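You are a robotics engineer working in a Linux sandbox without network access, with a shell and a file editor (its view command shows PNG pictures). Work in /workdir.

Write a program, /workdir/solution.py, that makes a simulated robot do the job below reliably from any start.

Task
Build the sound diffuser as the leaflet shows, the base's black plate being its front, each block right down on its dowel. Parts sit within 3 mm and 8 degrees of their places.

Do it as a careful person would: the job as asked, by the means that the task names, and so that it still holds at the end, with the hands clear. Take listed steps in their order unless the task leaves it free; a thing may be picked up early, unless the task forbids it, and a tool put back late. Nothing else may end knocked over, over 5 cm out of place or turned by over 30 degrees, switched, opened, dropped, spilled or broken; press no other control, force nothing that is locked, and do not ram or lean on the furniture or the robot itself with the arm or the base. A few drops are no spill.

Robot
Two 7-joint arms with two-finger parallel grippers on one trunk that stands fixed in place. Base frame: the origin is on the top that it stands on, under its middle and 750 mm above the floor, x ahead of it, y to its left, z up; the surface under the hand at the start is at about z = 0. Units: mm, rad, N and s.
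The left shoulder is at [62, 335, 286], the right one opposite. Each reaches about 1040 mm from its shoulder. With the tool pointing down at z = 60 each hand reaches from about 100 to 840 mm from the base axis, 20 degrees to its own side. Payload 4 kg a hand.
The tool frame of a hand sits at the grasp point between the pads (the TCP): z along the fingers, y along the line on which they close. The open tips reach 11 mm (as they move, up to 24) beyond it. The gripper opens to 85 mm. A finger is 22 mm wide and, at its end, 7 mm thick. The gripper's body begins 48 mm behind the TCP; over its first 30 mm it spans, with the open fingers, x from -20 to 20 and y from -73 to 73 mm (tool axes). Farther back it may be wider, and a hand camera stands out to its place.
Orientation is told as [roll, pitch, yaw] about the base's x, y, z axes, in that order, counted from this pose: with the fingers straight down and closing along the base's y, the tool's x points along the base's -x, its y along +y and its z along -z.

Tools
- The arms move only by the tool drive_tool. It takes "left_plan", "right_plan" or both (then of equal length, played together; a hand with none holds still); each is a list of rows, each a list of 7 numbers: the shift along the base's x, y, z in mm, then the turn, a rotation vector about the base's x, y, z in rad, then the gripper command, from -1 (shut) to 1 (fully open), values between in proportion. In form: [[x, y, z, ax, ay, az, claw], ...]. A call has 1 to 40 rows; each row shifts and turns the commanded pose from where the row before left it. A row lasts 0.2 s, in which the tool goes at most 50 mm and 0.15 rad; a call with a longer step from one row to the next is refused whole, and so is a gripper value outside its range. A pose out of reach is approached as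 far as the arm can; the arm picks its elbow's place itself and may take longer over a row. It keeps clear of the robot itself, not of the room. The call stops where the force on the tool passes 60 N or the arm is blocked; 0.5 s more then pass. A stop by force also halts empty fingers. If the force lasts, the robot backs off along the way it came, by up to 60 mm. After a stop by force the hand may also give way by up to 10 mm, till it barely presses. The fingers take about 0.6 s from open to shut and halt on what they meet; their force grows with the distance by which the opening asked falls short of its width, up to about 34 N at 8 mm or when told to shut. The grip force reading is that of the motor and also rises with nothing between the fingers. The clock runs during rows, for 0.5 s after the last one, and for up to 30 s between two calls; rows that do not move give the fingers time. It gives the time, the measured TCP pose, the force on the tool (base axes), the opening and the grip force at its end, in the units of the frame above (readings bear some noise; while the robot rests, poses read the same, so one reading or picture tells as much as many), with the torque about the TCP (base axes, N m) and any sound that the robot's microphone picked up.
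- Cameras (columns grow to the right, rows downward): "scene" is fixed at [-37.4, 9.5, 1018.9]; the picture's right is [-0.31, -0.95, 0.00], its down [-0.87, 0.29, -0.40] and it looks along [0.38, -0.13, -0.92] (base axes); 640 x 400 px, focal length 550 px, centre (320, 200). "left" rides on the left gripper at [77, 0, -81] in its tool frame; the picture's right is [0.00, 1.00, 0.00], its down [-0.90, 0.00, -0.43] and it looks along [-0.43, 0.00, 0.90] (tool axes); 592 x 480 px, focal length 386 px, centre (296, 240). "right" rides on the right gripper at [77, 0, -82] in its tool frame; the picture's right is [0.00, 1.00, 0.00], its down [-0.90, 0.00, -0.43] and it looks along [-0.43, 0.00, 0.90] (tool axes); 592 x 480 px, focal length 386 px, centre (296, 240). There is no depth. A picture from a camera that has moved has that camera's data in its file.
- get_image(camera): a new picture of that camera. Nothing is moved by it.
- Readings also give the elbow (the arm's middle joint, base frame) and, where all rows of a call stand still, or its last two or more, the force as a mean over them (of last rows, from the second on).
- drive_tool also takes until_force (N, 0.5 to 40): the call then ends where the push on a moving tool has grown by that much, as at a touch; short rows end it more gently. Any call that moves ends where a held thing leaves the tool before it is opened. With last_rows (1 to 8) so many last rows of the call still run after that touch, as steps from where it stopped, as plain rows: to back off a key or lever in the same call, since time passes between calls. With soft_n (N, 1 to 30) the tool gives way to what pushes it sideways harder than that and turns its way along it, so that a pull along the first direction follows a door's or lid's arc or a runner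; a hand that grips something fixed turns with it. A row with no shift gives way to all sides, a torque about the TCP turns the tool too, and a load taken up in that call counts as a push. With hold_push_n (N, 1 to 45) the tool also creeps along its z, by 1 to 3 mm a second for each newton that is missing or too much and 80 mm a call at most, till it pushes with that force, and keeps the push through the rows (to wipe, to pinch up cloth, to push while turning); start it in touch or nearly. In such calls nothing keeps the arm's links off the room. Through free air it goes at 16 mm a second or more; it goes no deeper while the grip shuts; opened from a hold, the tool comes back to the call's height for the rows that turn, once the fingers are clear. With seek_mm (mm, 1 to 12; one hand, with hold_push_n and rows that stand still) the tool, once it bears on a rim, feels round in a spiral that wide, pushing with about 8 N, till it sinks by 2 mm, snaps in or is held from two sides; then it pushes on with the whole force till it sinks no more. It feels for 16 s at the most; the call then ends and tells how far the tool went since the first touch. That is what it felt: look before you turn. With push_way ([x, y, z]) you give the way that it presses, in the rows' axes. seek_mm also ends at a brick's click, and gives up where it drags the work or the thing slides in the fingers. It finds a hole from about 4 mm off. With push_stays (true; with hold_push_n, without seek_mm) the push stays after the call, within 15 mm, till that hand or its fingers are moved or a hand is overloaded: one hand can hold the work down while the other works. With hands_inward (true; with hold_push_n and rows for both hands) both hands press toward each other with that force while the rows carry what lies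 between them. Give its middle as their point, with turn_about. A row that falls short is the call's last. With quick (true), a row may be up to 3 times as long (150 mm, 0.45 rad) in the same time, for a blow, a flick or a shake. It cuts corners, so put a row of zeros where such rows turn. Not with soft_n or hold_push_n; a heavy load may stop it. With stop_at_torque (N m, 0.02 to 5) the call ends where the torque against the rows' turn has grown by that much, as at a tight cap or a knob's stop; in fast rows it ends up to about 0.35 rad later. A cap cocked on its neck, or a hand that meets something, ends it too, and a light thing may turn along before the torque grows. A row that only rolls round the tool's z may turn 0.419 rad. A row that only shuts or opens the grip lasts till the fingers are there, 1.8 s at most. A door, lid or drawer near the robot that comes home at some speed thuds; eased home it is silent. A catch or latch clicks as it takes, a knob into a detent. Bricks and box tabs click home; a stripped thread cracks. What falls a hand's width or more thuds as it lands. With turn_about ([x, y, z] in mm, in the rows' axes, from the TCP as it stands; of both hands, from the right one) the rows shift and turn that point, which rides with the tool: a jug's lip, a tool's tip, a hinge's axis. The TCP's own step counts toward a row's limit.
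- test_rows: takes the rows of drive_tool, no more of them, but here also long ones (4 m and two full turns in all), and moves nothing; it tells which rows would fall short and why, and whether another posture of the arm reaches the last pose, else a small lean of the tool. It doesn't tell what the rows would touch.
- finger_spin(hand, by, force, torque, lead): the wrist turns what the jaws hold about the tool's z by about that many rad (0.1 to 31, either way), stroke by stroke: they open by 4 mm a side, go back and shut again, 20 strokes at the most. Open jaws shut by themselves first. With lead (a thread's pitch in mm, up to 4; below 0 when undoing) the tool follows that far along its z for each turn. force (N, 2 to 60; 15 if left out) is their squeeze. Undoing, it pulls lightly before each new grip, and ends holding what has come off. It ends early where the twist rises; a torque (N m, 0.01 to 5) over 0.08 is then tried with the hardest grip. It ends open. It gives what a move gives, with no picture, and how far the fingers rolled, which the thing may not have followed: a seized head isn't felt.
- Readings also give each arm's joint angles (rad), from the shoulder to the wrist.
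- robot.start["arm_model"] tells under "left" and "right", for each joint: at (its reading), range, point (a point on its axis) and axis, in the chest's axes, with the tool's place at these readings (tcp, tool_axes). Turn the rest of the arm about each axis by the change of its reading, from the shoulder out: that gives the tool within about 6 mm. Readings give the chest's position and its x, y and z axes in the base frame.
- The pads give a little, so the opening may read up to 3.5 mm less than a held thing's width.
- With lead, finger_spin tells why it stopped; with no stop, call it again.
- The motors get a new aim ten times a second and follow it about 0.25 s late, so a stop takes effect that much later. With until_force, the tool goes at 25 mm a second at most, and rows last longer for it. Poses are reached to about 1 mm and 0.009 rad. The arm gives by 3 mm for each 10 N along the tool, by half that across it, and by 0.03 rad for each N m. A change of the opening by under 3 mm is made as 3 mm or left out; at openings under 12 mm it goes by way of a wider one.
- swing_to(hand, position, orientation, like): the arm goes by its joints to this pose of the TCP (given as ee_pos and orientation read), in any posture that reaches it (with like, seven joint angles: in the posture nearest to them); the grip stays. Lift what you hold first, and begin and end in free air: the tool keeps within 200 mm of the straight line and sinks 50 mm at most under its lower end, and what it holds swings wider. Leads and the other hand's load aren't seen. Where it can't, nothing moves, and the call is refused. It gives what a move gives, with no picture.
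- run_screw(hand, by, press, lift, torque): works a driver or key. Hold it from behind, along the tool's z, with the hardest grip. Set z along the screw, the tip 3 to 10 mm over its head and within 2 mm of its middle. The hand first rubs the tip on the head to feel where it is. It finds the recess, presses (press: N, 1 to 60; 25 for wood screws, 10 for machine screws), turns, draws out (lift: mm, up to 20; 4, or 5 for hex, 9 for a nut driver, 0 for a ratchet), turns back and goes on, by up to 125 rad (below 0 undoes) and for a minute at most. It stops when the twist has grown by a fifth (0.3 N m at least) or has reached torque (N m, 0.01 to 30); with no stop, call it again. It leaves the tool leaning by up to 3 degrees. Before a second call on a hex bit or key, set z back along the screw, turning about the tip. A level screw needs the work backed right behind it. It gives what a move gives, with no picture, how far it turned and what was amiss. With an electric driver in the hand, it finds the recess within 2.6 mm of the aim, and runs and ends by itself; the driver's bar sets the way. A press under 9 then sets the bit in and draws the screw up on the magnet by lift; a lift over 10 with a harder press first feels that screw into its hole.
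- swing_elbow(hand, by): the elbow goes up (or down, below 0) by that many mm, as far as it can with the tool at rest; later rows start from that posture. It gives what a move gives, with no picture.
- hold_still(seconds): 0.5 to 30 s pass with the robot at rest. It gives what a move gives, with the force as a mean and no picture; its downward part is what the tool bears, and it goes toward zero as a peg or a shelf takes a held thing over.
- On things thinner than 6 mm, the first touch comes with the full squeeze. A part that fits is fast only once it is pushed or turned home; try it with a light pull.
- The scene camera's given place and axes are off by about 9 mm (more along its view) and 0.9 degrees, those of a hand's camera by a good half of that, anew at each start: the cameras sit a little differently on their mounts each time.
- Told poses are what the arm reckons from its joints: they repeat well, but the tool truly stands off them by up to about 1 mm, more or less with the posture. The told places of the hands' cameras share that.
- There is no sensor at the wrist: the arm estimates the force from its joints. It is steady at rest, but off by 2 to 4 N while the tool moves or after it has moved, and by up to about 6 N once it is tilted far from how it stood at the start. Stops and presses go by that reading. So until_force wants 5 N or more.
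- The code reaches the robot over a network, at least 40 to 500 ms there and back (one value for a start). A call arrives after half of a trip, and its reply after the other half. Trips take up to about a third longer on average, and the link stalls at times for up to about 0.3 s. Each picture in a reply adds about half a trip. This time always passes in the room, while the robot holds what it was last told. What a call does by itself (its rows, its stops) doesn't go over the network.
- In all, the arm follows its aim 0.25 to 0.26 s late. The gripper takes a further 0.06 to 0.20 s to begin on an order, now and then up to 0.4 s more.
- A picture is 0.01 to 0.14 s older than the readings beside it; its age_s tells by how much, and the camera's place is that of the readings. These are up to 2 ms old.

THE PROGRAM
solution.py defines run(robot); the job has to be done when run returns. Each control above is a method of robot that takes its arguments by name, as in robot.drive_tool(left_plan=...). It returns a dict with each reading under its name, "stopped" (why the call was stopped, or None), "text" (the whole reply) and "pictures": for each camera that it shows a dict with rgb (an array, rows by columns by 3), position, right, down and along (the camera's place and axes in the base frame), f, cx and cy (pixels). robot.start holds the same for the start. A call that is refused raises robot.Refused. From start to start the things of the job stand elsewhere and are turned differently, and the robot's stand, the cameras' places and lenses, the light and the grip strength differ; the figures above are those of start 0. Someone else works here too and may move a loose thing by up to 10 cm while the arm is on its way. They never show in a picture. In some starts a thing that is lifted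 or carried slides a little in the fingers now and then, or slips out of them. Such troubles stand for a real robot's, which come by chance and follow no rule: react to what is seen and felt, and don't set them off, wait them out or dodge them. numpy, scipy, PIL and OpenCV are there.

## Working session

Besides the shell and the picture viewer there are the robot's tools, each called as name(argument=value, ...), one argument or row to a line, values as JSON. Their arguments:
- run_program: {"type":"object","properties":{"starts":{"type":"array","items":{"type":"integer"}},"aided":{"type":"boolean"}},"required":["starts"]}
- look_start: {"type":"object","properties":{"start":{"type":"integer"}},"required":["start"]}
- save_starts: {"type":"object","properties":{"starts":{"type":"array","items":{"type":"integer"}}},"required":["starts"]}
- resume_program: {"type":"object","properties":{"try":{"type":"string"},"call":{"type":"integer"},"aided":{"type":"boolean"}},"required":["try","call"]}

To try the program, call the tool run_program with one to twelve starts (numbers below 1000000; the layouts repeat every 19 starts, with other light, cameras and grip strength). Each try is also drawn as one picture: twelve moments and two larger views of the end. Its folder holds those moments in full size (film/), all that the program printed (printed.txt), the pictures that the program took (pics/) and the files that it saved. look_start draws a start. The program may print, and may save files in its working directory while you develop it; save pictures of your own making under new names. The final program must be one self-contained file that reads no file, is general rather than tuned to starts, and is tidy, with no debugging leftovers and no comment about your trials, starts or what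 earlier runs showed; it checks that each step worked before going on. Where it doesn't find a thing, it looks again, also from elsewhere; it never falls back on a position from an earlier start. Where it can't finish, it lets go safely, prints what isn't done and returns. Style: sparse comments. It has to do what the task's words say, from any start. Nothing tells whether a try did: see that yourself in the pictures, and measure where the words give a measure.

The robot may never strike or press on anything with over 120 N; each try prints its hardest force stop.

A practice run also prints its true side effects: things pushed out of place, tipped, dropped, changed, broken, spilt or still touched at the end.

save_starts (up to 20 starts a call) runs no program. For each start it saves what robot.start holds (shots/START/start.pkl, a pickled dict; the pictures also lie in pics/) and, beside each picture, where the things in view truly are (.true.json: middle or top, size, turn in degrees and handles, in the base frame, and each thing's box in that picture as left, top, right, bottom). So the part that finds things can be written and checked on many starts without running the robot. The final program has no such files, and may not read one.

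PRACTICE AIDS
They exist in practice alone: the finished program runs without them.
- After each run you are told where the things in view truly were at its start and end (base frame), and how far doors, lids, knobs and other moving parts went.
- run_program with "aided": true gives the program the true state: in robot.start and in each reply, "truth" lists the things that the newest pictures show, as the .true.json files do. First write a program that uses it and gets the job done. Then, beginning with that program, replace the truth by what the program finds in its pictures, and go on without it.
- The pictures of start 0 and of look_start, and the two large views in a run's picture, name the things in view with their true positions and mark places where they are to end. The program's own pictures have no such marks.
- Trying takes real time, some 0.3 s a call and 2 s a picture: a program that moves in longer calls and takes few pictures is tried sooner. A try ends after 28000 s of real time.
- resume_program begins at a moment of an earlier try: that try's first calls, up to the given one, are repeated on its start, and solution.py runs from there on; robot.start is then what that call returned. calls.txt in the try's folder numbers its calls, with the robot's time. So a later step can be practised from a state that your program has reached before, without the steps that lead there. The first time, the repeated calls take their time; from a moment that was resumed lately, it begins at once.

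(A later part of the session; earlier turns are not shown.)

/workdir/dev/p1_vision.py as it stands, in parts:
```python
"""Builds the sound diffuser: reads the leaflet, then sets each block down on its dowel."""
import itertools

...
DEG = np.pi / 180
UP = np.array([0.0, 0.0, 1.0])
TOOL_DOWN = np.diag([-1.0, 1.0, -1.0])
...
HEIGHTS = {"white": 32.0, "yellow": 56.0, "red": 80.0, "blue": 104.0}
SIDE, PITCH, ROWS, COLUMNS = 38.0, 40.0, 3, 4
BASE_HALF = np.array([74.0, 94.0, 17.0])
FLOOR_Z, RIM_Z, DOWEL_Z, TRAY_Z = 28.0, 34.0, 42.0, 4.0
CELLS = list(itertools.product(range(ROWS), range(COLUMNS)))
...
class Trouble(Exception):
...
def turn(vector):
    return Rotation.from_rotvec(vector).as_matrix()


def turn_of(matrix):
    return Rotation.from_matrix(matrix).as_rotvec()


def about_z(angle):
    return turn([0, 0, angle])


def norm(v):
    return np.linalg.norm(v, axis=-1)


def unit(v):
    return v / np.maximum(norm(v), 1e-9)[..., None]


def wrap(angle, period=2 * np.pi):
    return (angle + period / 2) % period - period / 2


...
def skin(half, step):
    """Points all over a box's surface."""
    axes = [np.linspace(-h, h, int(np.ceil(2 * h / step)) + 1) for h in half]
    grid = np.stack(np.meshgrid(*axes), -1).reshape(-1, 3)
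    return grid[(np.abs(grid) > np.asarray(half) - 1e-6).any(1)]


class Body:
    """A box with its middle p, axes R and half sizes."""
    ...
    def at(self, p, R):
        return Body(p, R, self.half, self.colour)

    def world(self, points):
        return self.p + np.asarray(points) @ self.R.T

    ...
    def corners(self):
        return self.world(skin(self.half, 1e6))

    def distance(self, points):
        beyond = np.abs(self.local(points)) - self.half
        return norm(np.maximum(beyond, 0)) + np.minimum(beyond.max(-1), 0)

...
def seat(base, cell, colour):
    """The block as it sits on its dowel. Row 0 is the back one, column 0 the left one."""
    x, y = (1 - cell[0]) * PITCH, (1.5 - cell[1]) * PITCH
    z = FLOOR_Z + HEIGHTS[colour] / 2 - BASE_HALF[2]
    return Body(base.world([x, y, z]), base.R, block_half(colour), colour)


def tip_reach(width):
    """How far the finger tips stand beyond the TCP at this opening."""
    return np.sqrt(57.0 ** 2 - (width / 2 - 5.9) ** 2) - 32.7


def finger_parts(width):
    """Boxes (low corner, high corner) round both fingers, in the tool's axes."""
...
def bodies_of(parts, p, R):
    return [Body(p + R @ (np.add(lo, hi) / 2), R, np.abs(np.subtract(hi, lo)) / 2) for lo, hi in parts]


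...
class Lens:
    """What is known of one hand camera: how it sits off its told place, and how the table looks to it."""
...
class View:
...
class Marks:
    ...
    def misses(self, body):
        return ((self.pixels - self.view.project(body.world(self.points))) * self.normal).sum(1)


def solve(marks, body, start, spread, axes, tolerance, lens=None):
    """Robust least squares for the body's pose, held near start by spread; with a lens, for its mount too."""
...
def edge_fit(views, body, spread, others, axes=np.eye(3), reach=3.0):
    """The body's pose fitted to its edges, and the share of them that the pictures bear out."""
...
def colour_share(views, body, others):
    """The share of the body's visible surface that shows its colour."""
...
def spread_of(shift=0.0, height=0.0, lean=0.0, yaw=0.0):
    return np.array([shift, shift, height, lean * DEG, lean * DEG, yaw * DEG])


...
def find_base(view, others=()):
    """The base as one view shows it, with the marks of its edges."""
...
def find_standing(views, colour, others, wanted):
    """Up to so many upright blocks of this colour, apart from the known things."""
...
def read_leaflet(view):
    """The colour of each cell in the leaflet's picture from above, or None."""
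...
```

```bash
cd /workdir && cat > dev/p2_arms.py <<'E'


# ---------------------------------------------------------------- the arms

UPPER_ARM, FOREARM, WRIST = 420.8, 314.4, 310.0
HAND_PARTS = [((-40, -40, -300), (40, 40, -70)), ((40, -15, -117), (98, 15, -73)),
              ((-62, -20, -112), (-35, 20, -73)), ((30, -47, -177), (82, 47, -138))]
MAST = Body([0, 0, 65], np.eye(3), [80, 35, 65])
OPEN, READY, LOOSE, SHUT = 85.0, 58.0, 47.0, 0.0


class Stopped(Trouble):
    pass


def pose_at(p, yaw, tilt=0.0):
    """A tool pose. At yaw 0 the camera is on the robot's side; tilt leans the tool about its closing line."""
    return np.array(p, float), about_z(yaw) @ turn([0, tilt, 0]) @ TOOL_DOWN


def heading(R):
    return np.arctan2(-R[0, 1], R[1, 1])


def at_height(pose, z):
    return np.array([pose[0][0], pose[0][1], z]), pose[1]


def held_as(block, tool):
    """The block in the tool's axes."""
    return block.at((block.p - tool[0]) @ tool[1], tool[1].T @ block.R)


def carried(held, tool):
    return held.at(tool[0] + tool[1] @ held.p, tool[1] @ held.R)


def tool_for(held, block):
    """The tool pose that brings a held block to this pose."""
    R = block.R @ held.R.T
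    return block.p - R @ held.p, R


@functools.lru_cache(None)
def hand_skin(width):
    parts = bodies_of(finger_parts(width) + HAND_PARTS, np.zeros(3), np.eye(3))
    return np.vstack([part.world(skin(part.half, 6.0 if part.p[2] > -40 else 16.0)) for part in parts])


def clearance(tool, width, things):
    """The least distance from the hand to the table and to these things."""
    points = tool[0] + hand_skin(width) @ tool[1].T
    near = [thing for thing in [*things, MAST] if norm(thing.p - tool[0]) < 200 + norm(thing.half)]
    return min([points[:, 2].min(), *(thing.distance(points).min() for thing in near)])


class Link:
    """The robot with its latest readings."""

    def __init__(self, robot):
        self.robot, self.readings = robot, dict(robot.start)

    def call(self, name, **arguments):
        try:
            reply = getattr(self.robot, name)(**arguments)
        except self.robot.Refused as refusal:
            raise Trouble(f"{name} was refused: {refusal}") from refusal
        self.readings.update(reply)
        return reply


class Arm:
    def __init__(self, link, name):
        self.link, self.name = link, name
        self.side = 1 if name == "left" else -1
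        self.shoulder = np.array([60.0, 330.0 * self.side, 286.0])
        self.lens = Lens()
        self.aim, self.opening = self.pose, OPEN
        self.parked = False

    def reading(self, what):
        return np.array(self.link.readings[f"{self.name}_{what}"], float)

    @property
    def pose(self):
        return self.reading("ee_pos"), Rotation.from_euler("xyz", self.reading("orientation")).as_matrix() @ TOOL_DOWN

    @property
    def width(self):
        return float(self.reading("gripper_width"))

    def easy_yaw(self, pose):
        """The yaw at which the last joint stands in the middle of its range."""
        wrist = pose[0] - WRIST * pose[1][:, 2] - self.shoulder
        return np.pi + np.arctan2(wrist[1], wrist[0])

    def twist(self, pose):
        return wrap(heading(pose[1]) - self.easy_yaw(pose))

    def reaches(self, pose):
        """Whether the arm takes this pose with its elbow up and its joints off their limits."""
        wrist = pose[0] - WRIST * pose[1][:, 2] - self.shoulder
        span = norm(wrist)
        if not 262 < span < 715 or norm(wrist[:2]) < 170 or abs(self.twist(pose)) > 135 * DEG:
            return False
        way = wrist / span
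        along = (UPPER_ARM ** 2 - FOREARM ** 2 + span ** 2) / (2 * span)
        elbow = along * way + np.sqrt(UPPER_ARM ** 2 - along ** 2) * unit(UP - way * way[2])
        return 0.25 < np.arccos(unit(wrist - elbow) @ pose[1][:, 2]) < 1.9

    def path(self, goals, step, turn_step=0.14):
        """Poses from the aim through the goals, turning the way that keeps the last joint in its range."""
        poses = [self.aim]
        guess = self.easy_yaw(self.aim) - self.side * self.reading("joint angles")[6]
        yaw = guess + wrap(heading(self.aim[1]) - guess)
        for p, R in goals:
            start, start_R = poses[-1]
            easy = self.easy_yaw((p, R))
            next_yaw = yaw + wrap(heading(R) - yaw)
            if abs(next_yaw - yaw) > 0.3 or abs(next_yaw - easy) > 160 * DEG:
                next_yaw = easy + wrap(heading(R) - easy)
            lean = about_z(-yaw) @ start_R
            swing = turn_of(about_z(-next_yaw) @ R @ lean.T)
            count = int(np.ceil(max(norm(p - start) / step, (abs(next_yaw - yaw) + norm(swing)) / turn_step, 1)))
            for s in np.arange(1, count + 1) / count:
                poses.append((start + (p - start) * s, about_z(yaw + (next_yaw - yaw) * s) @ turn(swing * s) @ lean))
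            yaw = next_yaw
        return poses

    def plan(self, poses):
        claw = float(np.interp(self.opening, [SHUT, OPEN], [-1, 1]))
        rows = [[*(b[0] - a[0]).tolist(), *turn_of(b[1] @ a[1].T).tolist(), claw] for a, b in zip(poses, poses[1:])]
        return {f"{self.name}_plan": rows}

    def can_go(self, *goals):
        poses = self.path(goals, 150, 0.6)[:41]
        return not any("fall short" in key for key in self.link.call("test_rows", **self.plan(poses)))

    def go(self, *goals, step=45.0):
        """Moves through the goals; raises Stopped unless the last one is reached."""
        self.parked = False
        poses = self.path(goals, step)
        for i in range(0, len(poses) - 1, 40):
            part = poses[i:i + 41]
            stopped = self.link.call("drive_tool", **self.plan(part))["stopped"]
            p, R = self.pose
            if stopped or norm(p - part[-1][0]) > 8 or norm(turn_of(R @ part[-1][1].T)) > 0.06:
                self.aim = p, R
                raise Stopped(f"the {self.name} arm stopped: {stopped or 'it fell short'}")
            self.aim = part[-1]

    def lower(self, z, force=7.0):
        """Goes straight down to z; tells whether it touched something on the way."""
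        poses = self.path([at_height(self.aim, z)], 5.0 + abs(self.aim[0][2] - z) / 40)
        stopped = self.link.call("drive_tool", **self.plan(poses), until_force=force)["stopped"]
        self.aim = at_height(self.aim, self.pose[0][2]) if stopped else poses[-1]
        return bool(stopped)

    def feel_in(self):
        """Presses down and feels round for the hole."""
        self.link.call("drive_tool", **self.plan([self.aim] * 4), hold_push_n=10.0, seek_mm=4.0, push_way=[0, 0, -1])
        self.aim = self.pose

    def grip(self, opening):
        self.opening = opening
        self.link.call("drive_tool", **self.plan([self.aim] * 2))

    def look(self):
        picture = self.link.call("get_image", camera=self.name)["pictures"][self.name]
        return View(picture, self.lens, self.pose, self.width)
E
cat > dev/p3_job.py <<'E'


# ---------------------------------------------------------------- the job

GRIP_DEPTH = 19.0
SURVEY_Z = 300.0
IN_HAND = np.array([3.0, 0.3, 3.0, 0.3 * DEG, 4 * DEG, 0.3 * DEG])


def note(*words):
    pass


class Job:
    def __init__(self, robot):
        link = Link(robot)
        self.left, self.right = self.arms = Arm(link, "left"), Arm(link, "right")
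        self.base, self.plan = None, None
        self.loose, self.placed = [], {}

    def seats(self):
        return [seat(self.base, cell, colour) for cell, colour in self.placed.items()]

    def things(self, but=None):
        return [thing for thing in [self.base, *self.seats(), *self.loose] if thing is not but]

    # ---- getting about

    def level(self, start, end, reach):
        """The height of the tallest thing within reach of a line."""
        line = np.linspace(start[:2], end[:2], 30)
        things = self.things() if self.base else []
        tops = [t.top for t in things if norm(line - t.p[:2]).min() < reach + norm(t.half[:2])]
        return max([DOWEL_Z, *tops])

    def travel(self, arm, goal, held=None, step=45.0):
        """Goes to the goal over the top of whatever stands between."""
        hang = 45.0
        if held:
            hang = max(tool[0][2] - carried(held, tool).corners()[:, 2].min() for tool in (arm.aim, goal)) + 14
        z = self.level(arm.aim[0], goal[0], 55 if held else 75) + hang
        goals = [goal]
        if goal[0][2] < z - 0.5:
            goals.insert(0, at_height(goal, z))
        if arm.aim[0][2] < z - 0.5:
            goals.insert(0, at_height(arm.aim, z))
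        arm.go(*goals, step=step)

    def park(self, arm):
        if not arm.parked:
            arm.opening = OPEN
            self.travel(arm, pose_at([390, 480 * arm.side, 325], np.pi - 0.35 * arm.side))
            arm.parked = True

    def use(self, arm):
        self.park(self.right if arm is self.left else self.left)

    # ---- finding things

    def survey(self, arm):
        """Pictures of the arm's side of the table."""
        self.use(arm)
        views = []
        for y in (-110, 60, 240) if arm is self.left else (-370, -200):
            self.travel(arm, pose_at([290, y, SURVEY_Z], np.pi - arm.side * np.pi / 2, 20 * DEG))
            views.append(arm.look())
        return views

    def calibrate(self, arm, views):
        """Finds the base from several sides, which also tells how the camera sits on the hand."""
        sights = [sight for sight in map(find_base, views) if sight]
        if not sights:
            raise Trouble("the base was not found")
        middle = sights[0][0].p
        for quarter in (1, 2, 0) if arm is self.left else (3, 4, 2):
            self.travel(arm, pose_at([middle[0], middle[1], 170], quarter * np.pi / 2))
            sight = find_base(arm.look())
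            if sight:
                sights.append(sight)
        base = start = sights[-1][0].at([*sights[-1][0].p[:2], BASE_HALF[2]], about_z(sights[-1][0].yaw))
        for tolerance in (50, 15, 5, 2):
            base = solve([s[1] for s in sights], base, start, spread_of(20, 0.3, 0.03, 10), np.eye(3), tolerance, arm.lens)
        note("calibrated", arm.name, arm.lens.mount, [np.median(np.abs(s[1].misses(base))) for s in sights], base)
        self.base = base

    def read_plan(self):
        self.use(self.left)
        for y, z in itertools.product((-150, -210, -90, -30), (330, 270)):
            self.travel(self.left, pose_at([410, y, z], 0.0))
            self.plan = read_leaflet(self.left.look())
            if self.plan:
                return
        raise Trouble("the leaflet could not be read")

    def take_stock(self):
        views = []
        for arm in self.arms:
            own = self.survey(arm)
            self.calibrate(arm, own)
            views += own
            if arm is self.left:
                self.read_plan()
        for colour in reversed(HEIGHTS):
            self.loose += find_standing(views, colour, self.things(), list(self.plan.values()).count(colour))
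        note("stock", *self.loose)

    # ---- choosing a grip

    def options(self, cell, colour):
        """Ways to take a block to its cell, the best one first."""
        target, found = seat(self.base, cell, colour), []
        for block in [b for b in self.loose if b.colour == colour]:
            for tilt, quarter in itertools.product(np.array([0, 10, -10, 20, -20]) * DEG, range(4)):
                z = block.top - GRIP_DEPTH + tip_reach(SIDE) * np.cos(tilt) + 11 * abs(np.sin(tilt))
                grasp = pose_at([*block.p[:2], z], block.yaw + quarter * np.pi / 2, tilt)
                grasp[0][:2] -= (grasp[1][:, 2] * 12)[:2]
                arms = [a for a in self.arms if a.reaches(grasp) and a.reaches(at_height(grasp, z + 110))]
                room = clearance(grasp, READY, self.things(block)) if arms else 0
                if room < 3:
                    continue
                held = held_as(block, grasp)
                for spin in range(4):
                    place = tool_for(held, target.at(target.p, target.R @ about_z(spin * np.pi / 2)))
                    if clearance(place, LOOSE, self.things(block)) < 2:
                        continue
                    for arm in arms:
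                        if arm.reaches(place) and arm.reaches(at_height(place, place[0][2] + 110)):
                            cost = (abs(tilt) * 25 + 2 * arm.parked + max(0, 10 - room) + norm(block.p - target.p) / 200
                                    + abs(arm.twist(place)) + abs(arm.twist(grasp)) / 2
                                    + abs(arm.twist(place) - arm.twist(grasp)) / 2)
                            found.append((cost, arm, block, grasp, place))
        return [option[1:] for option in sorted(found, key=lambda option: option[0])]

    # ---- one block

    def pick(self, arm, block, grasp):
        held = held_as(block, grasp)
        arm.opening = READY
        self.travel(arm, at_height(grasp, max(grasp[0][2] + 55, self.level(block.p, block.p, 50) + 45)))
        view, others = arm.look(), self.things(block)
        seen, support, _ = edge_fit([view], block, spread_of(3, 1.5, 0.3, 4), others, reach=4)
        note("hover", arm.name, block, seen, support, colour_share([view], seen, others))
        if support < 0.6 or colour_share([view], seen, others) < 0.6:
            raise Trouble("the block is not where it was")
        block.p, block.R = seen.p, about_z(seen.yaw)
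        grasp = tool_for(held, block)
        arm.go(at_height(grasp, arm.aim[0][2]))
        if arm.lower(grasp[0][2]):
            raise Trouble("the fingers met something")
        arm.grip(SHUT)
        note("gripped", arm.width, arm.pose[0] - arm.aim[0])
        if abs(arm.width - SIDE) > 3:
            raise Trouble("the grip missed")
        self.loose.remove(block)
        return held_as(block, arm.pose)

    def sight(self, arm, held):
        """Fits the held block and the base in one picture."""
        view, tool = arm.look(), arm.pose
        block, support, _ = edge_fit([view], carried(held, tool), IN_HAND, [], tool[1], reach=3)
        others = [*self.seats(), *self.loose, block]
        base, base_support, marks = edge_fit([view], self.base, spread_of(2, 1.5, 0.1, 1), others, reach=3)
        note("sight", held_as(block, tool).p - held.p, turn_of(held_as(block, tool).R @ held.R.T) / DEG, support, block,
             "base", base, base_support, len(marks[0].points))
        if support < 0.6:
            raise Trouble("the block is not in the hand as it was")
        if base_support < 0.6:
            raise Trouble("the base is not where it was")
        self.base = base.at([*base.p[:2], BASE_HALF[2]], about_z(base.yaw))
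        return held_as(block, tool), base

    def insert(self, arm, held, cell, place):
        colour = held.colour
        spin = about_z(round(wrap(carried(held, place).yaw - self.base.yaw) / (np.pi / 2)) * np.pi / 2)

        def goal(base):
            target = seat(base, cell, colour)
            return tool_for(held, target.at(target.p, about_z(base.yaw) @ spin))

        rise_by = self.level(place[0], place[0], 30) + 10 - FLOOR_Z
        self.travel(arm, at_height(place, place[0][2] + rise_by), held)
        held, base = self.sight(arm, held)
        place = goal(base)
        arm.go(at_height(place, arm.aim[0][2]))
        note("above", arm.pose[0] - arm.aim[0], turn_of(arm.pose[1] @ arm.aim[1].T) / DEG)
        touched = arm.lower(place[0][2] - 4)
        short = arm.pose[0][2] - place[0][2]
        note("lowered", cell, touched, short, arm.pose[0] - arm.aim[0], turn_of(arm.pose[1] @ arm.aim[1].T) / DEG, arm.reading("ft_force"))
        if short > 4:
            arm.look()
            arm.feel_in()
            note("felt", arm.link.readings["text"].split("\nt:")[0][:400], arm.link.readings["stopped"], arm.pose[0] - place[0])
            short = arm.pose[0][2] - place[0][2]
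            if short > 4:
                touched = arm.lower(place[0][2] - 4)
                short = arm.pose[0][2] - place[0][2]
                note("lowered again", touched, short)
            if short > 4:
                raise Trouble("the block does not go down")
        arm.grip(LOOSE)
        self.placed[cell] = colour
        arm.go(at_height(arm.aim, arm.aim[0][2] + 55))
        view, target = arm.look(), seat(base, cell, colour)
        others = [base, *(seat(base, c, k) for c, k in self.placed.items() if c != cell)]
        seen, support, _ = edge_fit([view], target, spread_of(1.5, 3, 0.5, 2), others, reach=4)
        note("seated", seen.p - target.p, wrap(seen.yaw - target.yaw) / DEG, support, colour_share([view], seen, others))

    def set_block(self, cell):
        for arm, block, grasp, place in self.options(cell, self.plan[cell])[:10]:
            self.use(arm)
            if arm.can_go(at_height(grasp, 200), grasp, at_height(grasp, 200), at_height(place, 200), place):
                note("option", cell, arm.name, block, heading(grasp[1]) / DEG, heading(place[1]) / DEG, np.arccos(-grasp[1][2, 2]) / DEG)
                self.insert(arm, self.pick(arm, block, grasp), cell, place)
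                return
            note("no go", arm.link.readings["text"])
        raise Trouble("no way to take a block")

    def build(self):
        self.take_stock()
        for cell in sorted(CELLS, key=lambda cell: HEIGHTS[self.plan[cell]]):
            self.set_block(cell)
        for arm in self.arms:
            self.park(arm)


def run(robot):
    job = Job(robot)
    try:
        job.build()
    except Trouble as trouble:
        print(f"Not finished: {trouble}")
E
cat > dev/p4_dev.py <<'E'


# ---- dev tail
import pickle, traceback
np.set_printoptions(precision=2, suppress=True, linewidth=200)
_LOG, _TXT, _ST = [], [], {"truth": []}


def _fmt(w):
    if isinstance(w, Body):
        s = f"<{w.colour} {np.round(w.p, 1)} yaw {w.yaw / DEG:.1f} lean {w.lean / DEG:.1f}"
        name = "diffuser base" if w.colour == "wood" else f"{w.colour} block"
        T = [t for t in _ST["truth"] if t["name"] == name]
        if T:
            p = w.world([-0.8, 0, 4]) if w.colour == "wood" else w.p
            t = min(T, key=lambda t: norm(p - t["centre"]))
            s += f" err {np.round(p - t['centre'], 1)} {wrap(w.yaw / DEG - t['yaw'], 90):.1f} t{t['tilt']}"
        return s + ">"
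    if isinstance(w, (float, np.floating)):
        return f"{w:.2f}"
    if isinstance(w, list):
        return "[" + " ".join(map(_fmt, w)) + "]"
    return str(w)


def note(*words):
    _TXT.append(f"[{len(_LOG)}] " + " ".join(map(_fmt, words)))


class _Rec:
    def __init__(self, robot):
        self._r, self.start, self.Refused = robot, robot.start, robot.Refused

    def __getattr__(self, name):
        def f(**k):
            r = getattr(self._r, name)(**k)
            _LOG.append((name, k, r))
            if name == "get_image" and r.get("truth"):
                _ST["truth"] = r["truth"]
            if r.get("stopped") and "until_force" not in k:
                note("STOP", name, r["stopped"])
            return r
        return f


_run = run


def run(robot):
    try:
        _run(_Rec(robot))
    except Exception:
        note(traceback.format_exc())
        print(traceback.format_exc()[-600:])
    finally:
        open("notes.txt", "w").write("\n".join(_TXT) + "\n")
        pickle.dump((robot.start, _LOG), open("log.pkl", "wb"))
E
sed -i 's/^import itertools$/import functools\nimport itertools/' dev/p1_vision.py
cat > dev/mk.sh <<'E'
cd /workdir; cat dev/p1_vision.py dev/p2_arms.py dev/p3_job.py dev/p4_dev.py > solution.py; python3 -c "import solution"
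E
sh dev/mk.sh
```

```text
(no output)
```

run_program(
  starts=[0],
  aided=true,
)

```text
start 0: the program ran to its end; ended at 411 s after 195 calls; force stops 0; side effects: none; picture: runs/007_start0/film.png
truly, at the start (base frame, mm): diffuser base middle [290.0, -121.0, 21.0], turned -83.0 degrees; yellow block middle [239.0, 245.0, 32.0], turned -88.0 degrees; blue block middle [381.0, 245.0, 56.0], turned -90.0 degrees; white block middle [233.0, -282.0, 20.0], turned -96.0 degrees; red block middle [310.0, 245.0, 44.0], turned -87.0 degrees; white block middle [239.0, 173.0, 20.0], turned -89.0 degrees; red block middle [304.0, -287.0, 44.0], turned -95.0 degrees; blue block middle [375.0, -292.0, 56.0], turned -97.0 degrees; yellow block middle [228.0, -354.0, 32.0], turned -92.0 degrees; blue block middle [381.0, 173.0, 56.0], turned -90.0 degrees; yellow block middle [299.0, -359.0, 32.0], turned -96.0 degrees; red block middle [310.0, 173.0, 44.0], turned -87.0 degrees; white block middle [370.0, -364.0, 20.0], turned -93.0 degrees; purple lead middle [334.0, -541.0, 4.0]; white lead middle [335.0, -481.0, 4.0]; orange lead middle [334.0, -601.0, 4.0]
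truly, at the end (base frame, mm): diffuser base middle [289.0, -120.0, 21.0], turned -84.0 degrees; yellow block middle [327.0, -96.0, 56.0], turned -84.0 degrees; blue block middle [292.0, -140.0, 80.0], turned -173.0 degrees; white block middle [252.0, -145.0, 44.0], turned -174.0 degrees; red block middle [257.0, -185.0, 68.0], turned -174.0 degrees; white block middle [283.0, -61.0, 44.0], turned -85.0 degrees; red block middle [332.0, -136.0, 68.0], turned -173.0 degrees; blue block middle [248.0, -105.0, 80.0], turned -84.0 degrees; yellow block middle [296.0, -180.0, 56.0], turned -83.0 degrees; blue block middle [323.0, -56.0, 80.0], turned -84.0 degrees; yellow block middle [243.0, -65.0, 56.0], turned -84.0 degrees; red block middle [288.0, -100.0, 68.0], turned -173.0 degrees; white block middle [336.0, -175.0, 44.0], turned 7.0 degrees; yellow lead middle [334.0, 449.0, 4.0]; white lead middle [335.0, -481.0, 4.0]; purple lead middle [334.0, -541.0, 4.0]
solution.py:879: RuntimeWarning: invalid value encountered in arccos
  note("option", cell, arm.name, block, heading(grasp[1]) / DEG, heading(place[1]) / DEG, np.arccos(-grasp[1][2, 2]) / DEG)
```

```bash
cd /workdir && cat runs/007_start0/notes.txt | cut -c1-330
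```

```text
[13] calibrated left [ 0.05  2.1  -0.26  0.   -0.   -0.01] [0.22 0.21 0.15 0.23] <wood [ 290.7 -120.    17.1] yaw 6.8 lean 0.0 err [-0.   0.9  0.1] -0.2 t0>
[26] calibrated right [-3.05  3.56  5.31 -0.   -0.   -0.  ] [0.13 0.13 0.07 0.09] <wood [ 290.5 -119.9   17.2] yaw 6.6 lean 0.0 err [-0.3  1.   0.2] -0.4 t0>
[26] stock <blue [ 374.8 -291.9   56.2] yaw 83.8 lean 0.2 err [-0.2  0.1  0.2] 0.8 t0> <blue [380.6 174.1  56.3] yaw 90.4 lean 0.1 err [-0.4  1.1  0.3] 0.4 t0> <blue [380.3 245.5  57.3] yaw -0.1 lean 0.2 err [-0.7  0.5  1.3] -0.1 t0> <red [ 303.7 -286.6   45.1] yaw -4.8 lean 0.3 err [-0.3  0.4  1.1] 0.2 t0> <red [309.6 173.6  45
[27] option (0, 3) right <white [ 369.  -363.3   21.8] yaw -3.4 lean 0.0 err [-1.   0.7  1.8] -0.4 t0> 86.64 -173.43 0.00
[29] hover right <white [ 369.  -363.3   21.8] yaw -3.4 lean 0.0 err [-1.   0.7  1.8] -0.4 t0> <white [ 369.8 -363.1   21.4] yaw -3.0 lean 0.0 err [-0.2  0.9  1.4] 0.0 t0> 0.98 0.65
[32] gripped 38.00 [-1.59  1.31 -1.58]
[34] sight [0.75 1.19 0.17] [ 0.04 -0.67  0.26] 0.83 <white [ 337.4 -172.8   67.1] yaw 96.2 lean 0.8 err [-0.6  1.2  1.1] 0.2 t0> base <wood [ 289.9 -120.9   14.7] yaw 6.5 lean 0.0 err [-0.9  0.  -2.3] -0.5 t0> 1.00 71
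[35] above [-0.94  1.01 -1.96] [0.15 0.   0.12]
[36] lowered (0, 3) True 3.59 [0.06 1.31 0.  ] [-0.08  0.03  0.  ] [ 0.6  0.8 -0.4]
[39] seated [-0.12  1.27  2.82] -0.29 1.00 0.61
[40] option (1, 0) right <white [238.3 173.4  21.9] yaw 1.7 lean 0.0 err [-0.7  0.4  1.9] 0.7 t0> -178.34 -173.51 nan
[42] hover right <white [238.3 173.4  21.9] yaw 1.7 lean 0.0 err [-0.7  0.4  1.9] 0.7 t0> <white [239.1 173.4  21. ] yaw 0.5 lean 0.0 err [0.1 0.4 1. ] -0.5 t0> 1.00 0.63
[45] gripped 38.00 [-1.42  0.77  0.16]
[47] sight [ 0.08 -1.16  0.27] [-0.13 -0.85 -0.05] 0.97 <white [282.8 -59.3  67.2] yaw 6.8 lean 0.7 err [-0.2  0.7  0.2] 0.8 t0> base <wood [ 290.1 -120.    17.5] yaw 6.4 lean 0.0 err [-0.7  0.9  0.5] -0.6 t0> 1.00 78
[48] above [-1.35  1.47 -0.19] [ 0.06 -0.12 -0.24]
[49] lowered (1, 0) True 12.60 [-0.65  0.07  0.  ] [ 0.   -0.13 -0.24] [ 0.3 -0.3 -1.2]
[51] STOP drive_tool stopped in row 3 (right hand): it sank and bears again, or is held from two sides; the commanded pose is now the measured one
[51] felt t: 110.2
left_ee_pos: [389.2, 479.3, 325.6]
left_orientation: [0.0, -0.001, 2.789]
left_ft_force: [0.5, -0.8, -1.3]
left_mean force: [0.46, -0.79, -1.23]
left_ft_torque: [0.18, -0.11, -0.01]
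left_gripper_width: 85.2
left_gripper_force: 0.1
left_joint angles: [-0.459, 0.133, -0.033, 1.656, 0.005, 1.354, 0.777]
left_elbow: [107.0, 358.8, 703.1]
right_ee_pos: [281.2, -60.6, 65.1]
right_orientation: [ stopped in row 3 (right hand): it sank and bears again, or is held from two sides; the commanded pose is now the measured one [-0.45  0.37  0.4 ]
[54] seated [-0.6   0.59  0.22] -1.26 1.00 0.60
[56] option (2, 2) left <white [ 233.  -281.5   21.5] yaw 83.8 lean 0.1 err [-0.   0.5  1.5] -0.2 t0> 173.82 96.44 0.00
[58] hover left <white [ 233.  -281.5   21.5] yaw 83.8 lean 0.1 err [-0.   0.5  1.5] -0.2 t0> <white [ 233.9 -281.8   21.7] yaw 84.0 lean 0.3 err [0.9 0.2 1.7] -0.0 t0> 0.98 0.79
[61] gripped 38.00 [-0.14 -0.36  0.72]
[63] sight [-0.49  0.71  0.92] [-0.05  0.24  0.17] 1.00 <white [ 251.7 -145.3   66.7] yaw 6.4 lean 0.2 err [-0.3  0.7  0.7] -0.6 t0> base <wood [ 290.1 -119.8   17.1] yaw 6.8 lean 0.0 err [0.4 0.1 0.1] -0.2 t0> 0.99 103
[64] above [ 0.09 -1.22  0.78] [-0.26  0.14 -0.29]
[65] lowered (2, 2) True 0.43 [-0.31 -0.22  0.  ] [-0.02  0.05 -0.17] [0.9 0.5 0.8]
[68] seated [-0.63 -0.32  0.49] 0.35 1.00 0.60
[70] option (0, 1) right <yellow [238.3 245.4  33.3] yaw 92.4 lean 0.0 err [-0.7  0.4  1.3] 0.4 t0> -177.65 -173.23 0.00
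[72] hover right <yellow [238.3 245.4  33.3] yaw 92.4 lean 0.0 err [-0.7  0.4  1.3] 0.4 t0> <yellow [239.  245.6  33.3] yaw 91.8 lean 0.1 err [0.  0.6 1.3] -0.2 t0> 1.00 1.00
[75] gripped 38.00 [0.58 0.52 0.71]
[77] sight [-0.26 -1.22  0.66] [-0.07 -0.46 -0.27] 1.00 <yellow [327.7 -93.3  96.1] yaw 96.7 lean 0.7 err [-0.3  0.7  0.1] -0.3 t0> base <wood [ 289.9 -119.6   17.3] yaw 6.5 lean 0.0 err [0.1 0.4 0.3] -0.5 t0> 1.00 121
[78] above [1.37 1.41 0.01] [ 0.17 -0.04 -0.06]
[79] lowered (0, 1) True 13.41 [0.47 1.11 0.  ] [ 0.05 -0.05 -0.23] [-1.6 -0.7 -0.5]
[81] STOP drive_tool stopped in row 3 (right hand): it sank and bears again, or is held from two sides; the commanded pose is now the measured one
[81] felt t: 174.6
left_ee_pos: [389.8, 478.8, 325.4]
left_orientation: [0.002, -0.001, 2.787]
left_ft_force: [0.4, 0.5, -0.8]
left_mean force: [0.38, 0.28, -0.85]
left_ft_torque: [-0.08, -0.04, -0.18]
left_gripper_width: 84.8
left_gripper_force: 0.0
left_joint angles: [-0.735, 0.152, -0.36, 1.646, 0.054, 1.356, 0.721]
left_elbow: [101.0, 375.0, 702.0]
right_ee_pos: [328.5, -95.3, 89.9]
right_orientation: [ stopped in row 3 (right hand): it sank and bears again, or is held from two sides; the commanded pose is now the measured one [0.47 0.51 0.41]
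[84] seated [-0.14  0.14 -0.01] -0.12 1.00 1.00
[86] option (1, 3) left <yellow [ 227.6 -353.3   33. ] yaw 88.1 lean 0.2 err [-0.4  0.7  1. ] 0.1 t0> 88.14 96.52 10.00
[88] hover left <yellow [ 227.6 -353.3   33. ] yaw 88.1 lean 0.2 err [-0.4  0.7  1. ] 0.1 t0> <yellow [ 228.5 -353.6   31.9] yaw 88.2 lean 0.2 err [ 0.5  0.4 -0.1] 0.2 t0> 1.00 1.00
[91] gripped 38.00 [ 0.51 -1.13  1.8 ]
[93] sight [ 0.14 -0.38  0.14] [ 0.13 -0.13 -0.06] 1.00 <yellow [ 296.4 -179.4   97.8] yaw 96.7 lean 0.3 err [ 0.4  0.6 -0.2] 0.7 t0> base <wood [ 290.4 -119.7   16.9] yaw 6.7 lean 0.0 err [ 0.6  0.2 -0.1] -0.3 t0> 1.00 94
[94] above [-0.18 -1.37  1.08] [ 0.01  0.05 -0.41]
[95] lowered (1, 3) True 12.22 [-0.28 -0.87  0.  ] [ 0.13  0.06 -0.41] [ 0.6  1.1 -0.6]
[97] STOP drive_tool stopped in row 3 (left hand): it sank and bears again, or is held from two sides; the commanded pose is now the measured one
[97] felt t: 207.1
left_ee_pos: [297.4, -178.4, 91.2]
left_orientation: [0.002, 0.171, 1.672]
left_ft_force: [0.6, 0.3, -0.2]
left_mean force: [0.38, 2.76, 3.79]
left_ft_torque: [0.07, -0.06, 0.09]
left_gripper_width: 38.0
left_gripper_force: 33.7
left_joint angles: [0.677, 0.855, -0.74, 1.559, 0.684, 0.82, -0.164]
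left_elbow: [310.0, 138.0, 565.0]
right_ee_pos: [389.7, -480.8, 325.0]
right_orientation: [0. stopped in row 3 (left hand): it sank and bears again, or is held from two sides; the commanded pose is now the measured one [-0.08 -0.27  0.02]
[100] seated [-0.35 -0.21  0.42] -0.42 0.98 1.00
[101] option (2, 0) left <yellow [ 298.4 -358.9   32.1] yaw 84.6 lean 0.1 err [-0.6  0.1  0.1] 0.6 t0> 84.56 96.65 10.00
[103] hover left <yellow [ 298.4 -358.9   32.1] yaw 84.6 lean 0.1 err [-0.6  0.1  0.1] 0.6 t0> <yellow [ 299.  -358.2   32.1] yaw 84.3 lean 0.1 err [0.  0.8 0.1] 0.3 t0> 1.00 1.00
[106] gripped 38.00 [ 0.8   0.51 -0.04]
[108] sight [ 0.76 -0.56  0.12] [-0.11  0.18 -0.02] 1.00 <yellow [243.6 -64.6  97.5] yaw 96.8 lean 0.1 err [-0.4  0.4 -0.5] -0.2 t0> base <wood [ 290.5 -119.9   16.8] yaw 6.8 lean 0.0 err [ 0.7  0.  -0.2] -0.2 t0> 1.00 80
[109] above [ 0.17  0.04 -0.4 ] [-0.11 -0.07 -0.2 ]
[110] lowered (2, 0) True 0.41 [0.37 0.04 0.  ] [-0.11 -0.07 -0.2 ] [0.3 0.5 0.4]
[113] seated [0.41 0.68 0.53] -0.04 0.94 1.00
[114] option (0, 2) left <red [ 303.7 -286.6   45.1] yaw -4.8 lean 0.3 err [-0.3  0.4  1.1] 0.2 t0> 175.17 96.84 0.00
[116] hover left <red [ 303.7 -286.6   45.1] yaw -4.8 lean 0.3 err [-0.3  0.4  1.1] 0.2 t0> <red [ 303.9 -286.6   44.1] yaw -4.6 lean 0.2 err [-0.1  0.4  0.1] 0.4 t0> 1.00 1.00
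[119] gripped 38.00 [0.22 0.8  0.45]
[121] sight [-0.58 -0.24  0.81] [0.06 0.01 0.07] 0.98 <red [ 332.6 -132.8  133.1] yaw -83.4 lean 0.3 err [-0.4  1.2 -0.9] 0.6 t0> base <wood [ 290.2 -119.7   16.9] yaw 6.7 lean 0.0 err [ 0.4  0.2 -0.1] -0.3 t0> 1.00 124
[122] above [0.79 1.32 0.22] [-0.12 -0.07 -0.18]
[123] lowered (0, 2) True -0.98 [0.29 0.82 0.  ] [-0.12 -0.07 -0.18] [-0.1  0.4  0.1]
[126] seated [ 0.07  0.62 -0.48] -0.56 1.00 1.00
[127] option (1, 1) left <red [309.6 173.6  45.7] yaw 3.6 lean 0.1 err [-0.4  0.6  1.7] 0.6 t0> -176.45 96.73 0.00
[129] hover left <red [309.6 173.6  45.7] yaw 3.6 lean 0.1 err [-0.4  0.6  1.7] 0.6 t0> <red [310.1 173.6  45. ] yaw 3.2 lean 0.1 err [0.1 0.6 1. ] 0.2 t0> 0.99 1.00
[132] gripped 38.00 [ 0.77  0.81 -1.69]
[134] sight [-0.93 -0.3   1.64] [-0.07  0.24 -0.04] 1.00 <red [287.8 -98.1 156.7] yaw -83.3 lean 0.6 err [-0.2  0.9 -0.3] -0.3 t0> base <wood [ 290.3 -119.5   16.8] yaw 6.8 lean 0.0 err [ 0.5  0.4 -0.2] -0.2 t0> 1.00 73
[135] above [ 0.54  0.15 -1.2 ] [-0.01 -0.04  0.07]
[136] lowered (1, 1) True -0.23 [0.04 0.65 0.  ] [-0.02  0.07  0.07] [0.1 0.3 0.2]
[139] seated [ 0.23  0.47 -0.49] -0.51 0.98 1.00
[140] option (2, 3) left <red [309.2 245.7  44.8] yaw 92.9 lean 0.1 err [-0.8  0.7  0.8] -0.1 t0> -177.12 96.77 0.00
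[142] hover left <red [309.2 245.7  44.8] yaw 92.9 lean 0.1 err [-0.8  0.7  0.8] -0.1 t0> <red [309.9 246.   44.9] yaw 93.5 lean 0.1 err [-0.1  1.   0.9] 0.5 t0> 0.91 1.00
[145] gripped 38.00 [ 0.88  0.5  -0.3 ]
[147] sight [-1.28 -1.04  1.14] [ 0.09  0.21 -0.15] 0.93 <red [ 259.1 -181.4  132. ] yaw 7.2 lean 0.3 err [0.1 1.6 0. ] 0.2 t0> base <wood [ 290.2 -119.5   17.4] yaw 6.7 lean 0.0 err [0.4 0.4 0.4] -0.3 t0> 1.00 76
[148] above [ 1.82  0.46 -1.03] [-0.25 -0.18  0.03]
[149] lowered (2, 3) True -0.76 [1.22 0.46 0.  ] [-0.14 -0.05 -0.08] [0.7 0.6 0.7]
[152] seated [ 0.53 -0.33 -0.24] -0.04 0.90 1.00
[153] option (0, 0) left <blue [380.6 174.1  56.3] yaw 90.4 lean 0.1 err [-0.4  1.1  0.3] 0.4 t0> 90.43 96.70 0.00
[155] hover left <blue [380.6 174.1  56.3] yaw 90.4 lean 0.1 err [-0.4  1.1  0.3] 0.4 t0> <blue [381.1 174.2  56.7] yaw 90.2 lean 0.2 err [0.1 1.2 0.7] 0.2 t0> 0.99 1.00
[158] gripped 38.00 [1.18 0.36 0.57]
[160] sight [-0.14 -1.05  0.53] [-0.16  0.08 -0.13] 0.98 <blue [323.9 -55.5 168.9] yaw 96.9 lean 0.1 err [-0.1  1.5 -0.1] -0.1 t0> base <wood [ 290.3 -119.6   16.7] yaw 6.8 lean 0.0 err [ 0.5  0.3 -0.3] -0.2 t0> 1.00 62
[161] above [1.43 0.07 0.37] [-0.13 -0.03  0.13]
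[162] lowered (0, 0) True 0.35 [0.73 0.47 0.  ] [-0.15  0.08  0.13] [ 0.2 -0.4  0. ]
[165] seated [ 0.46  0.52 -0.72] -0.71 1.00 0.52
[166] option (1, 2) left <blue [380.3 245.5  57.3] yaw -0.1 lean 0.2 err [-0.7  0.5  1.3] -0.1 t0> 179.95 96.76 0.00
[168] hover left <blue [380.3 245.5  57.3] yaw -0.1 lean 0.2 err [-0.7  0.5  1.3] -0.1 t0> <blue [380.9 246.   56.6] yaw 0.3 lean 0.3 err [-0.1  1.   0.6] 0.3 t0> 1.00 1.00
[171] gripped 38.00 [ 1.47  0.4  -0.45]
[173] sight [-1.44  0.1   1.06] [-0.11  0.15  0.04] 0.95 <blue [ 293.  -136.6  169.7] yaw -83.5 lean 0.7 err [-0.   1.4 -0.3] -0.5 t0> base <wood [ 290.1 -119.5   17.1] yaw 6.8 lean 0.0 err [0.4 0.4 0.1] -0.2 t0> 1.00 99
[174] above [ 1.8   1.22 -0.15] [-0.01 -0.18  0.22]
[175] lowered (1, 2) True 13.07 [1.7  0.52 0.  ] [-0.03 -0.01  0.23] [-0.4 -0.1 -1.4]
[177] felt t: 375.4
left_ee_pos: [291.1, -144.5, 135.7]
left_orientation: [-0.021, 0.002, 1.696]
left_ft_force: [5.5, 0.7, 3.3]
left_mean force: [-1.29, 0.04, 5.8]
left_ft_torque: [-0.14, -0.29, -0.11]
left_gripper_width: 38.0
left_gripper_force: 33.7
left_joint angles: [0.737, 0.787, -0.705, 1.457, 0.567, 1.098, -0.112]
left_elbow: [283.0, 136.9, 585.9]
right_ee_pos: [389.6, -480.8, 325.3]
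right_orientation None [-2.1  -1.98 -0.83]
[180] seated [-0.22 -0.33  0.53] 0.59 0.96 0.70
[182] option (2, 1) right <blue [ 374.8 -291.9   56.2] yaw 83.8 lean 0.2 err [-0.2  0.1  0.2] 0.8 t0> 173.77 -173.22 0.00
[184] hover right <blue [ 374.8 -291.9   56.2] yaw 83.8 lean 0.2 err [-0.2  0.1  0.2] 0.8 t0> <blue [ 374.8 -291.5   56.6] yaw 83.0 lean 0.2 err [-0.2  0.5  0.6] 0.0 t0> 1.00 1.00
[187] gripped 38.00 [-0.1  -1.28 -0.26]
[189] sight [-0.46  0.07  0.82] [ 0.34 -0.08  0.02] 0.98 <blue [ 247.5 -104.5  193.7] yaw 96.8 lean 0.3 err [-0.5  0.5 -0.3] -0.2 t0> base <wood [ 289.6 -119.8   17.1] yaw 6.4 lean 0.0 err [-0.2  0.1  0.1] 0.4 t0> 1.00 31
[190] above [-0.37 -1.13 -0.36] [-0.18  0.11 -0.04]
[191] lowered (2, 1) True -0.27 [-0.37 -0.53  0.  ] [ 0.37 -0.23  0.07] [-2.7  2.7  0.4]
[194] seated [ 0.07 -0.3   0.65] -0.03 1.00 0.94
```

View /workdir/runs/007_start0/film.png

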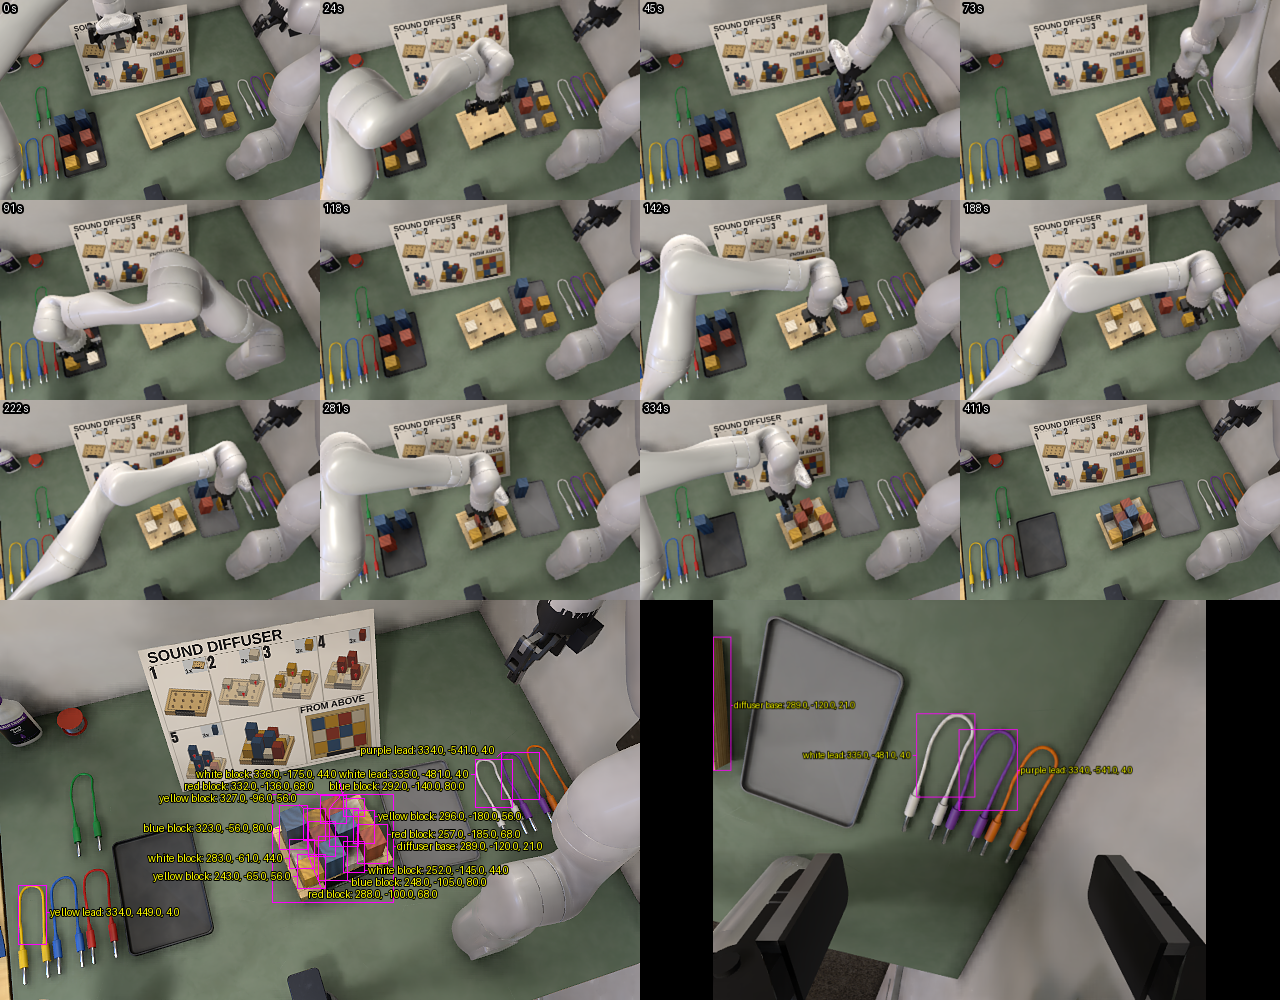

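```bash
cd /workdir && cat > dev/a1.py <<'E'
import sys,pickle; sys.path.insert(0,'.')
from solution import *
st,L=pickle.load(open(sys.argv[1]+'/log.pkl','rb'))
def tool(r,h): return np.array(r[h+'_ee_pos']), Rotation.from_euler('xyz', r[h+'_orientation']).as_matrix() @ TOOL_DOWN
cam={}
for h in ('left','right'):
    P=st['pictures'][h]; p,R=tool(st,h); C=np.array([P['right'],P['down'],P['along']]).T
    cam[h]=((np.array(P['position'])-p)@R, R.T@C); print(h,cam[h][0],[k for k in P if k!='rgb'],P['position'],P['right'])
last=st; aim={h:tool(st,h)[0] for h in cam}
for i,(n,k,r) in enumerate(L[:int(sys.argv[3])]):
    if n=='drive_tool':
        h='left' if 'left_plan' in k else 'right'; rows=np.array(k[h+'_plan']); aim[h]=aim[h]+rows[:,:3].sum(0)
        if r['stopped']:
            if 'measured' in r['stopped']: aim[h]=tool(r,h)[0]
            else: aim[h][2]=tool(r,h)[0][2]
        if i>=int(sys.argv[2]): print(i,h,len(rows),'lastrow',rows[-1,:3],'err',tool(r,h)[0]-aim[h],'t',r['t'],(r['stopped'] or '')[:100])
        last=r
    elif n=='get_image' and i>=int(sys.argv[2]):
        h=k['camera'];P=r['pictures'][h];C=np.array([P['right'],P['down'],P['along']]).T
        R=C@cam[h][1].T; p=np.array(P['position'])-R@cam[h][0]
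        print(i,h,'   pic err',p-aim[h],'rot vs reading',turn_of(R@tool(last,h)[1].T)/DEG,P.get('age_s'),r.get('taken'))
E
python3 dev/a1.py runs/007_start0 27 70
```

```text
left [ 77.66   0.48 -82.24] ['position', 'right', 'down', 'along', 'f', 'cx', 'cy', 'age_s'] [382.7 -16.3 440.9] [-0.  1.  0.]
right [ 77.23   0.85 -82.35] ['position', 'right', 'down', 'along', 'f', 'cx', 'cy', 'age_s'] [ 341.4 -524.5  353.6] [-0.  1.  0.]
27 right 12 lastrow [  6.22 -20.63  -1.39] err [-0.72  0.59 -1.17] t 66.2 
28 right    pic err [-0.33  1.81 -1.37] rot vs reading [-0.12 -0.07  0.19] 0.12 
29 right 1 lastrow [0.77 0.18 0.  ] err [-1.99  0.91 -1.27] t 68.0 
30 right 15 lastrow [ 0.    0.   -7.47] err [-1.69  1.21 -2.08] t 73.5 
31 right 1 lastrow [0. 0. 0.] err [-1.59  1.31 -1.58] t 75.5 
32 right 18 lastrow [  0.     0.   -34.27] err [-1.57  1.34 -2.46] t 80.1 
33 right    pic err [-2.06  2.25 -2.28] rot vs reading [-0.43  0.14  0.01] 0.112 
34 right 1 lastrow [-2.73 -1.76  0.  ] err [-0.94  1.01 -1.96] t 82.0 
35 right 6 lastrow [ 0.    0.   -5.32] err [0.06 1.31 0.  ] t 84.2 stopped in row 6 (right hand): the force on the tool changed by as much as was asked; the commanded 
36 right 1 lastrow [0. 0. 0.] err [-1.04  1.71  0.1 ] t 85.6 
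37 right 2 lastrow [ 0.   0.  27.5] err [-1.04  1.41  0.8 ] t 87.0 
38 right    pic err [-1.72  2.69  0.  ] rot vs reading [0.05 0.08 0.03] 0.126 
40 right 10 lastrow [-10.67  38.9    0.  ] err [-1.34  1.68 -0.08] t 91.2 
41 right    pic err [-1.97  2.57 -0.46] rot vs reading [0.29 0.06 0.1 ] 0.107 
42 right 1 lastrow [0.78 0.01 0.  ] err [-1.22  0.77  0.32] t 93.0 
43 right 13 lastrow [ 0.    0.   -6.91] err [-1.32  0.47 -0.34] t 97.7 
44 right 1 lastrow [0. 0. 0.] err [-1.42  0.77  0.16] t 99.5 
45 right 11 lastrow [  0.    -0.   -23.99] err [-1.95  1.47 -0.39] t 102.8 
46 right    pic err [-2.41  2.76 -0.29] rot vs reading [ 0.19 -0.01 -0.01] 0.108 
47 right 1 lastrow [-1.5   0.31  0.  ] err [-1.35  1.47 -0.19] t 104.6 
48 right 5 lastrow [ 0.    0.   -5.42] err [-0.65  0.07  0.  ] t 106.4 stopped in row 4 (right hand): the force on the tool changed by as much as was asked; the commanded 
49 right    pic err [-1.22  1.51 -0.43] rot vs reading [ 0.02 -0.04  0.05] 0.115 
50 right 3 lastrow [0. 0. 0.] err [0. 0. 0.] t 110.2 stopped in row 3 (right hand): it sank and bears again, or is held from two sides; the commanded pos
51 right 1 lastrow [0. 0. 0.] err [ 0.   0.  -0.1] t 111.5 
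52 right 2 lastrow [ 0.   0.  27.5] err [0.1 0.  0.4] t 112.9 
53 right    pic err [-0.74  1.26 -0.22] rot vs reading [-0.09  0.13 -0.04] 0.104 
54 right 12 lastrow [  9.89 -38.13  15.61] err [0.  0.8 0.2] t 117.7 
56 left 19 lastrow [  0.     0.   -24.25] err [-0.17 -1.05  1.04] t 122.9 
57 left    pic err [-1.6   0.33  0.5 ] rot vs reading [-0.1  -0.02  0.  ] 0.115 
58 left 1 lastrow [ 0.87 -0.29  0.  ] err [-0.64 -0.46  0.54] t 124.7 
59 left 13 lastrow [ 0.    0.   -6.82] err [-0.14 -0.26  0.52] t 129.2 
60 left 1 lastrow [0. 0. 0.] err [-0.14 -0.36  0.72] t 131.2 
61 left 15 lastrow [  0.     0.   -23.97] err [-0.57 -1.26  0.38] t 135.2 
62 left    pic err [-0.79  0.07  0.65] rot vs reading [-0.03  0.1   0.11] 0.099 
63 left 1 lastrow [ 0.54 -0.44  0.  ] err [ 0.09 -1.22  0.78] t 137.1 
64 left 5 lastrow [ 0.    0.   -5.25] err [-0.31 -0.22  0.  ] t 139.4 stopped in row 5 (left hand): the force on the tool changed by as much as was asked; the commanded p
65 left 1 lastrow [0. 0. 0.] err [-0.41 -1.02  0.1 ] t 140.7 
66 left 2 lastrow [ 0.   0.  27.5] err [-0.31 -0.62  0.4 ] t 142.0 
67 left    pic err [-0.23  0.11  0.16] rot vs reading [ 0.01 -0.    0.02] 0.121 
68 left 16 lastrow [ 9.13 41.65 11.37] err [-0.2 -1.4  0.5] t 147.7 
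```

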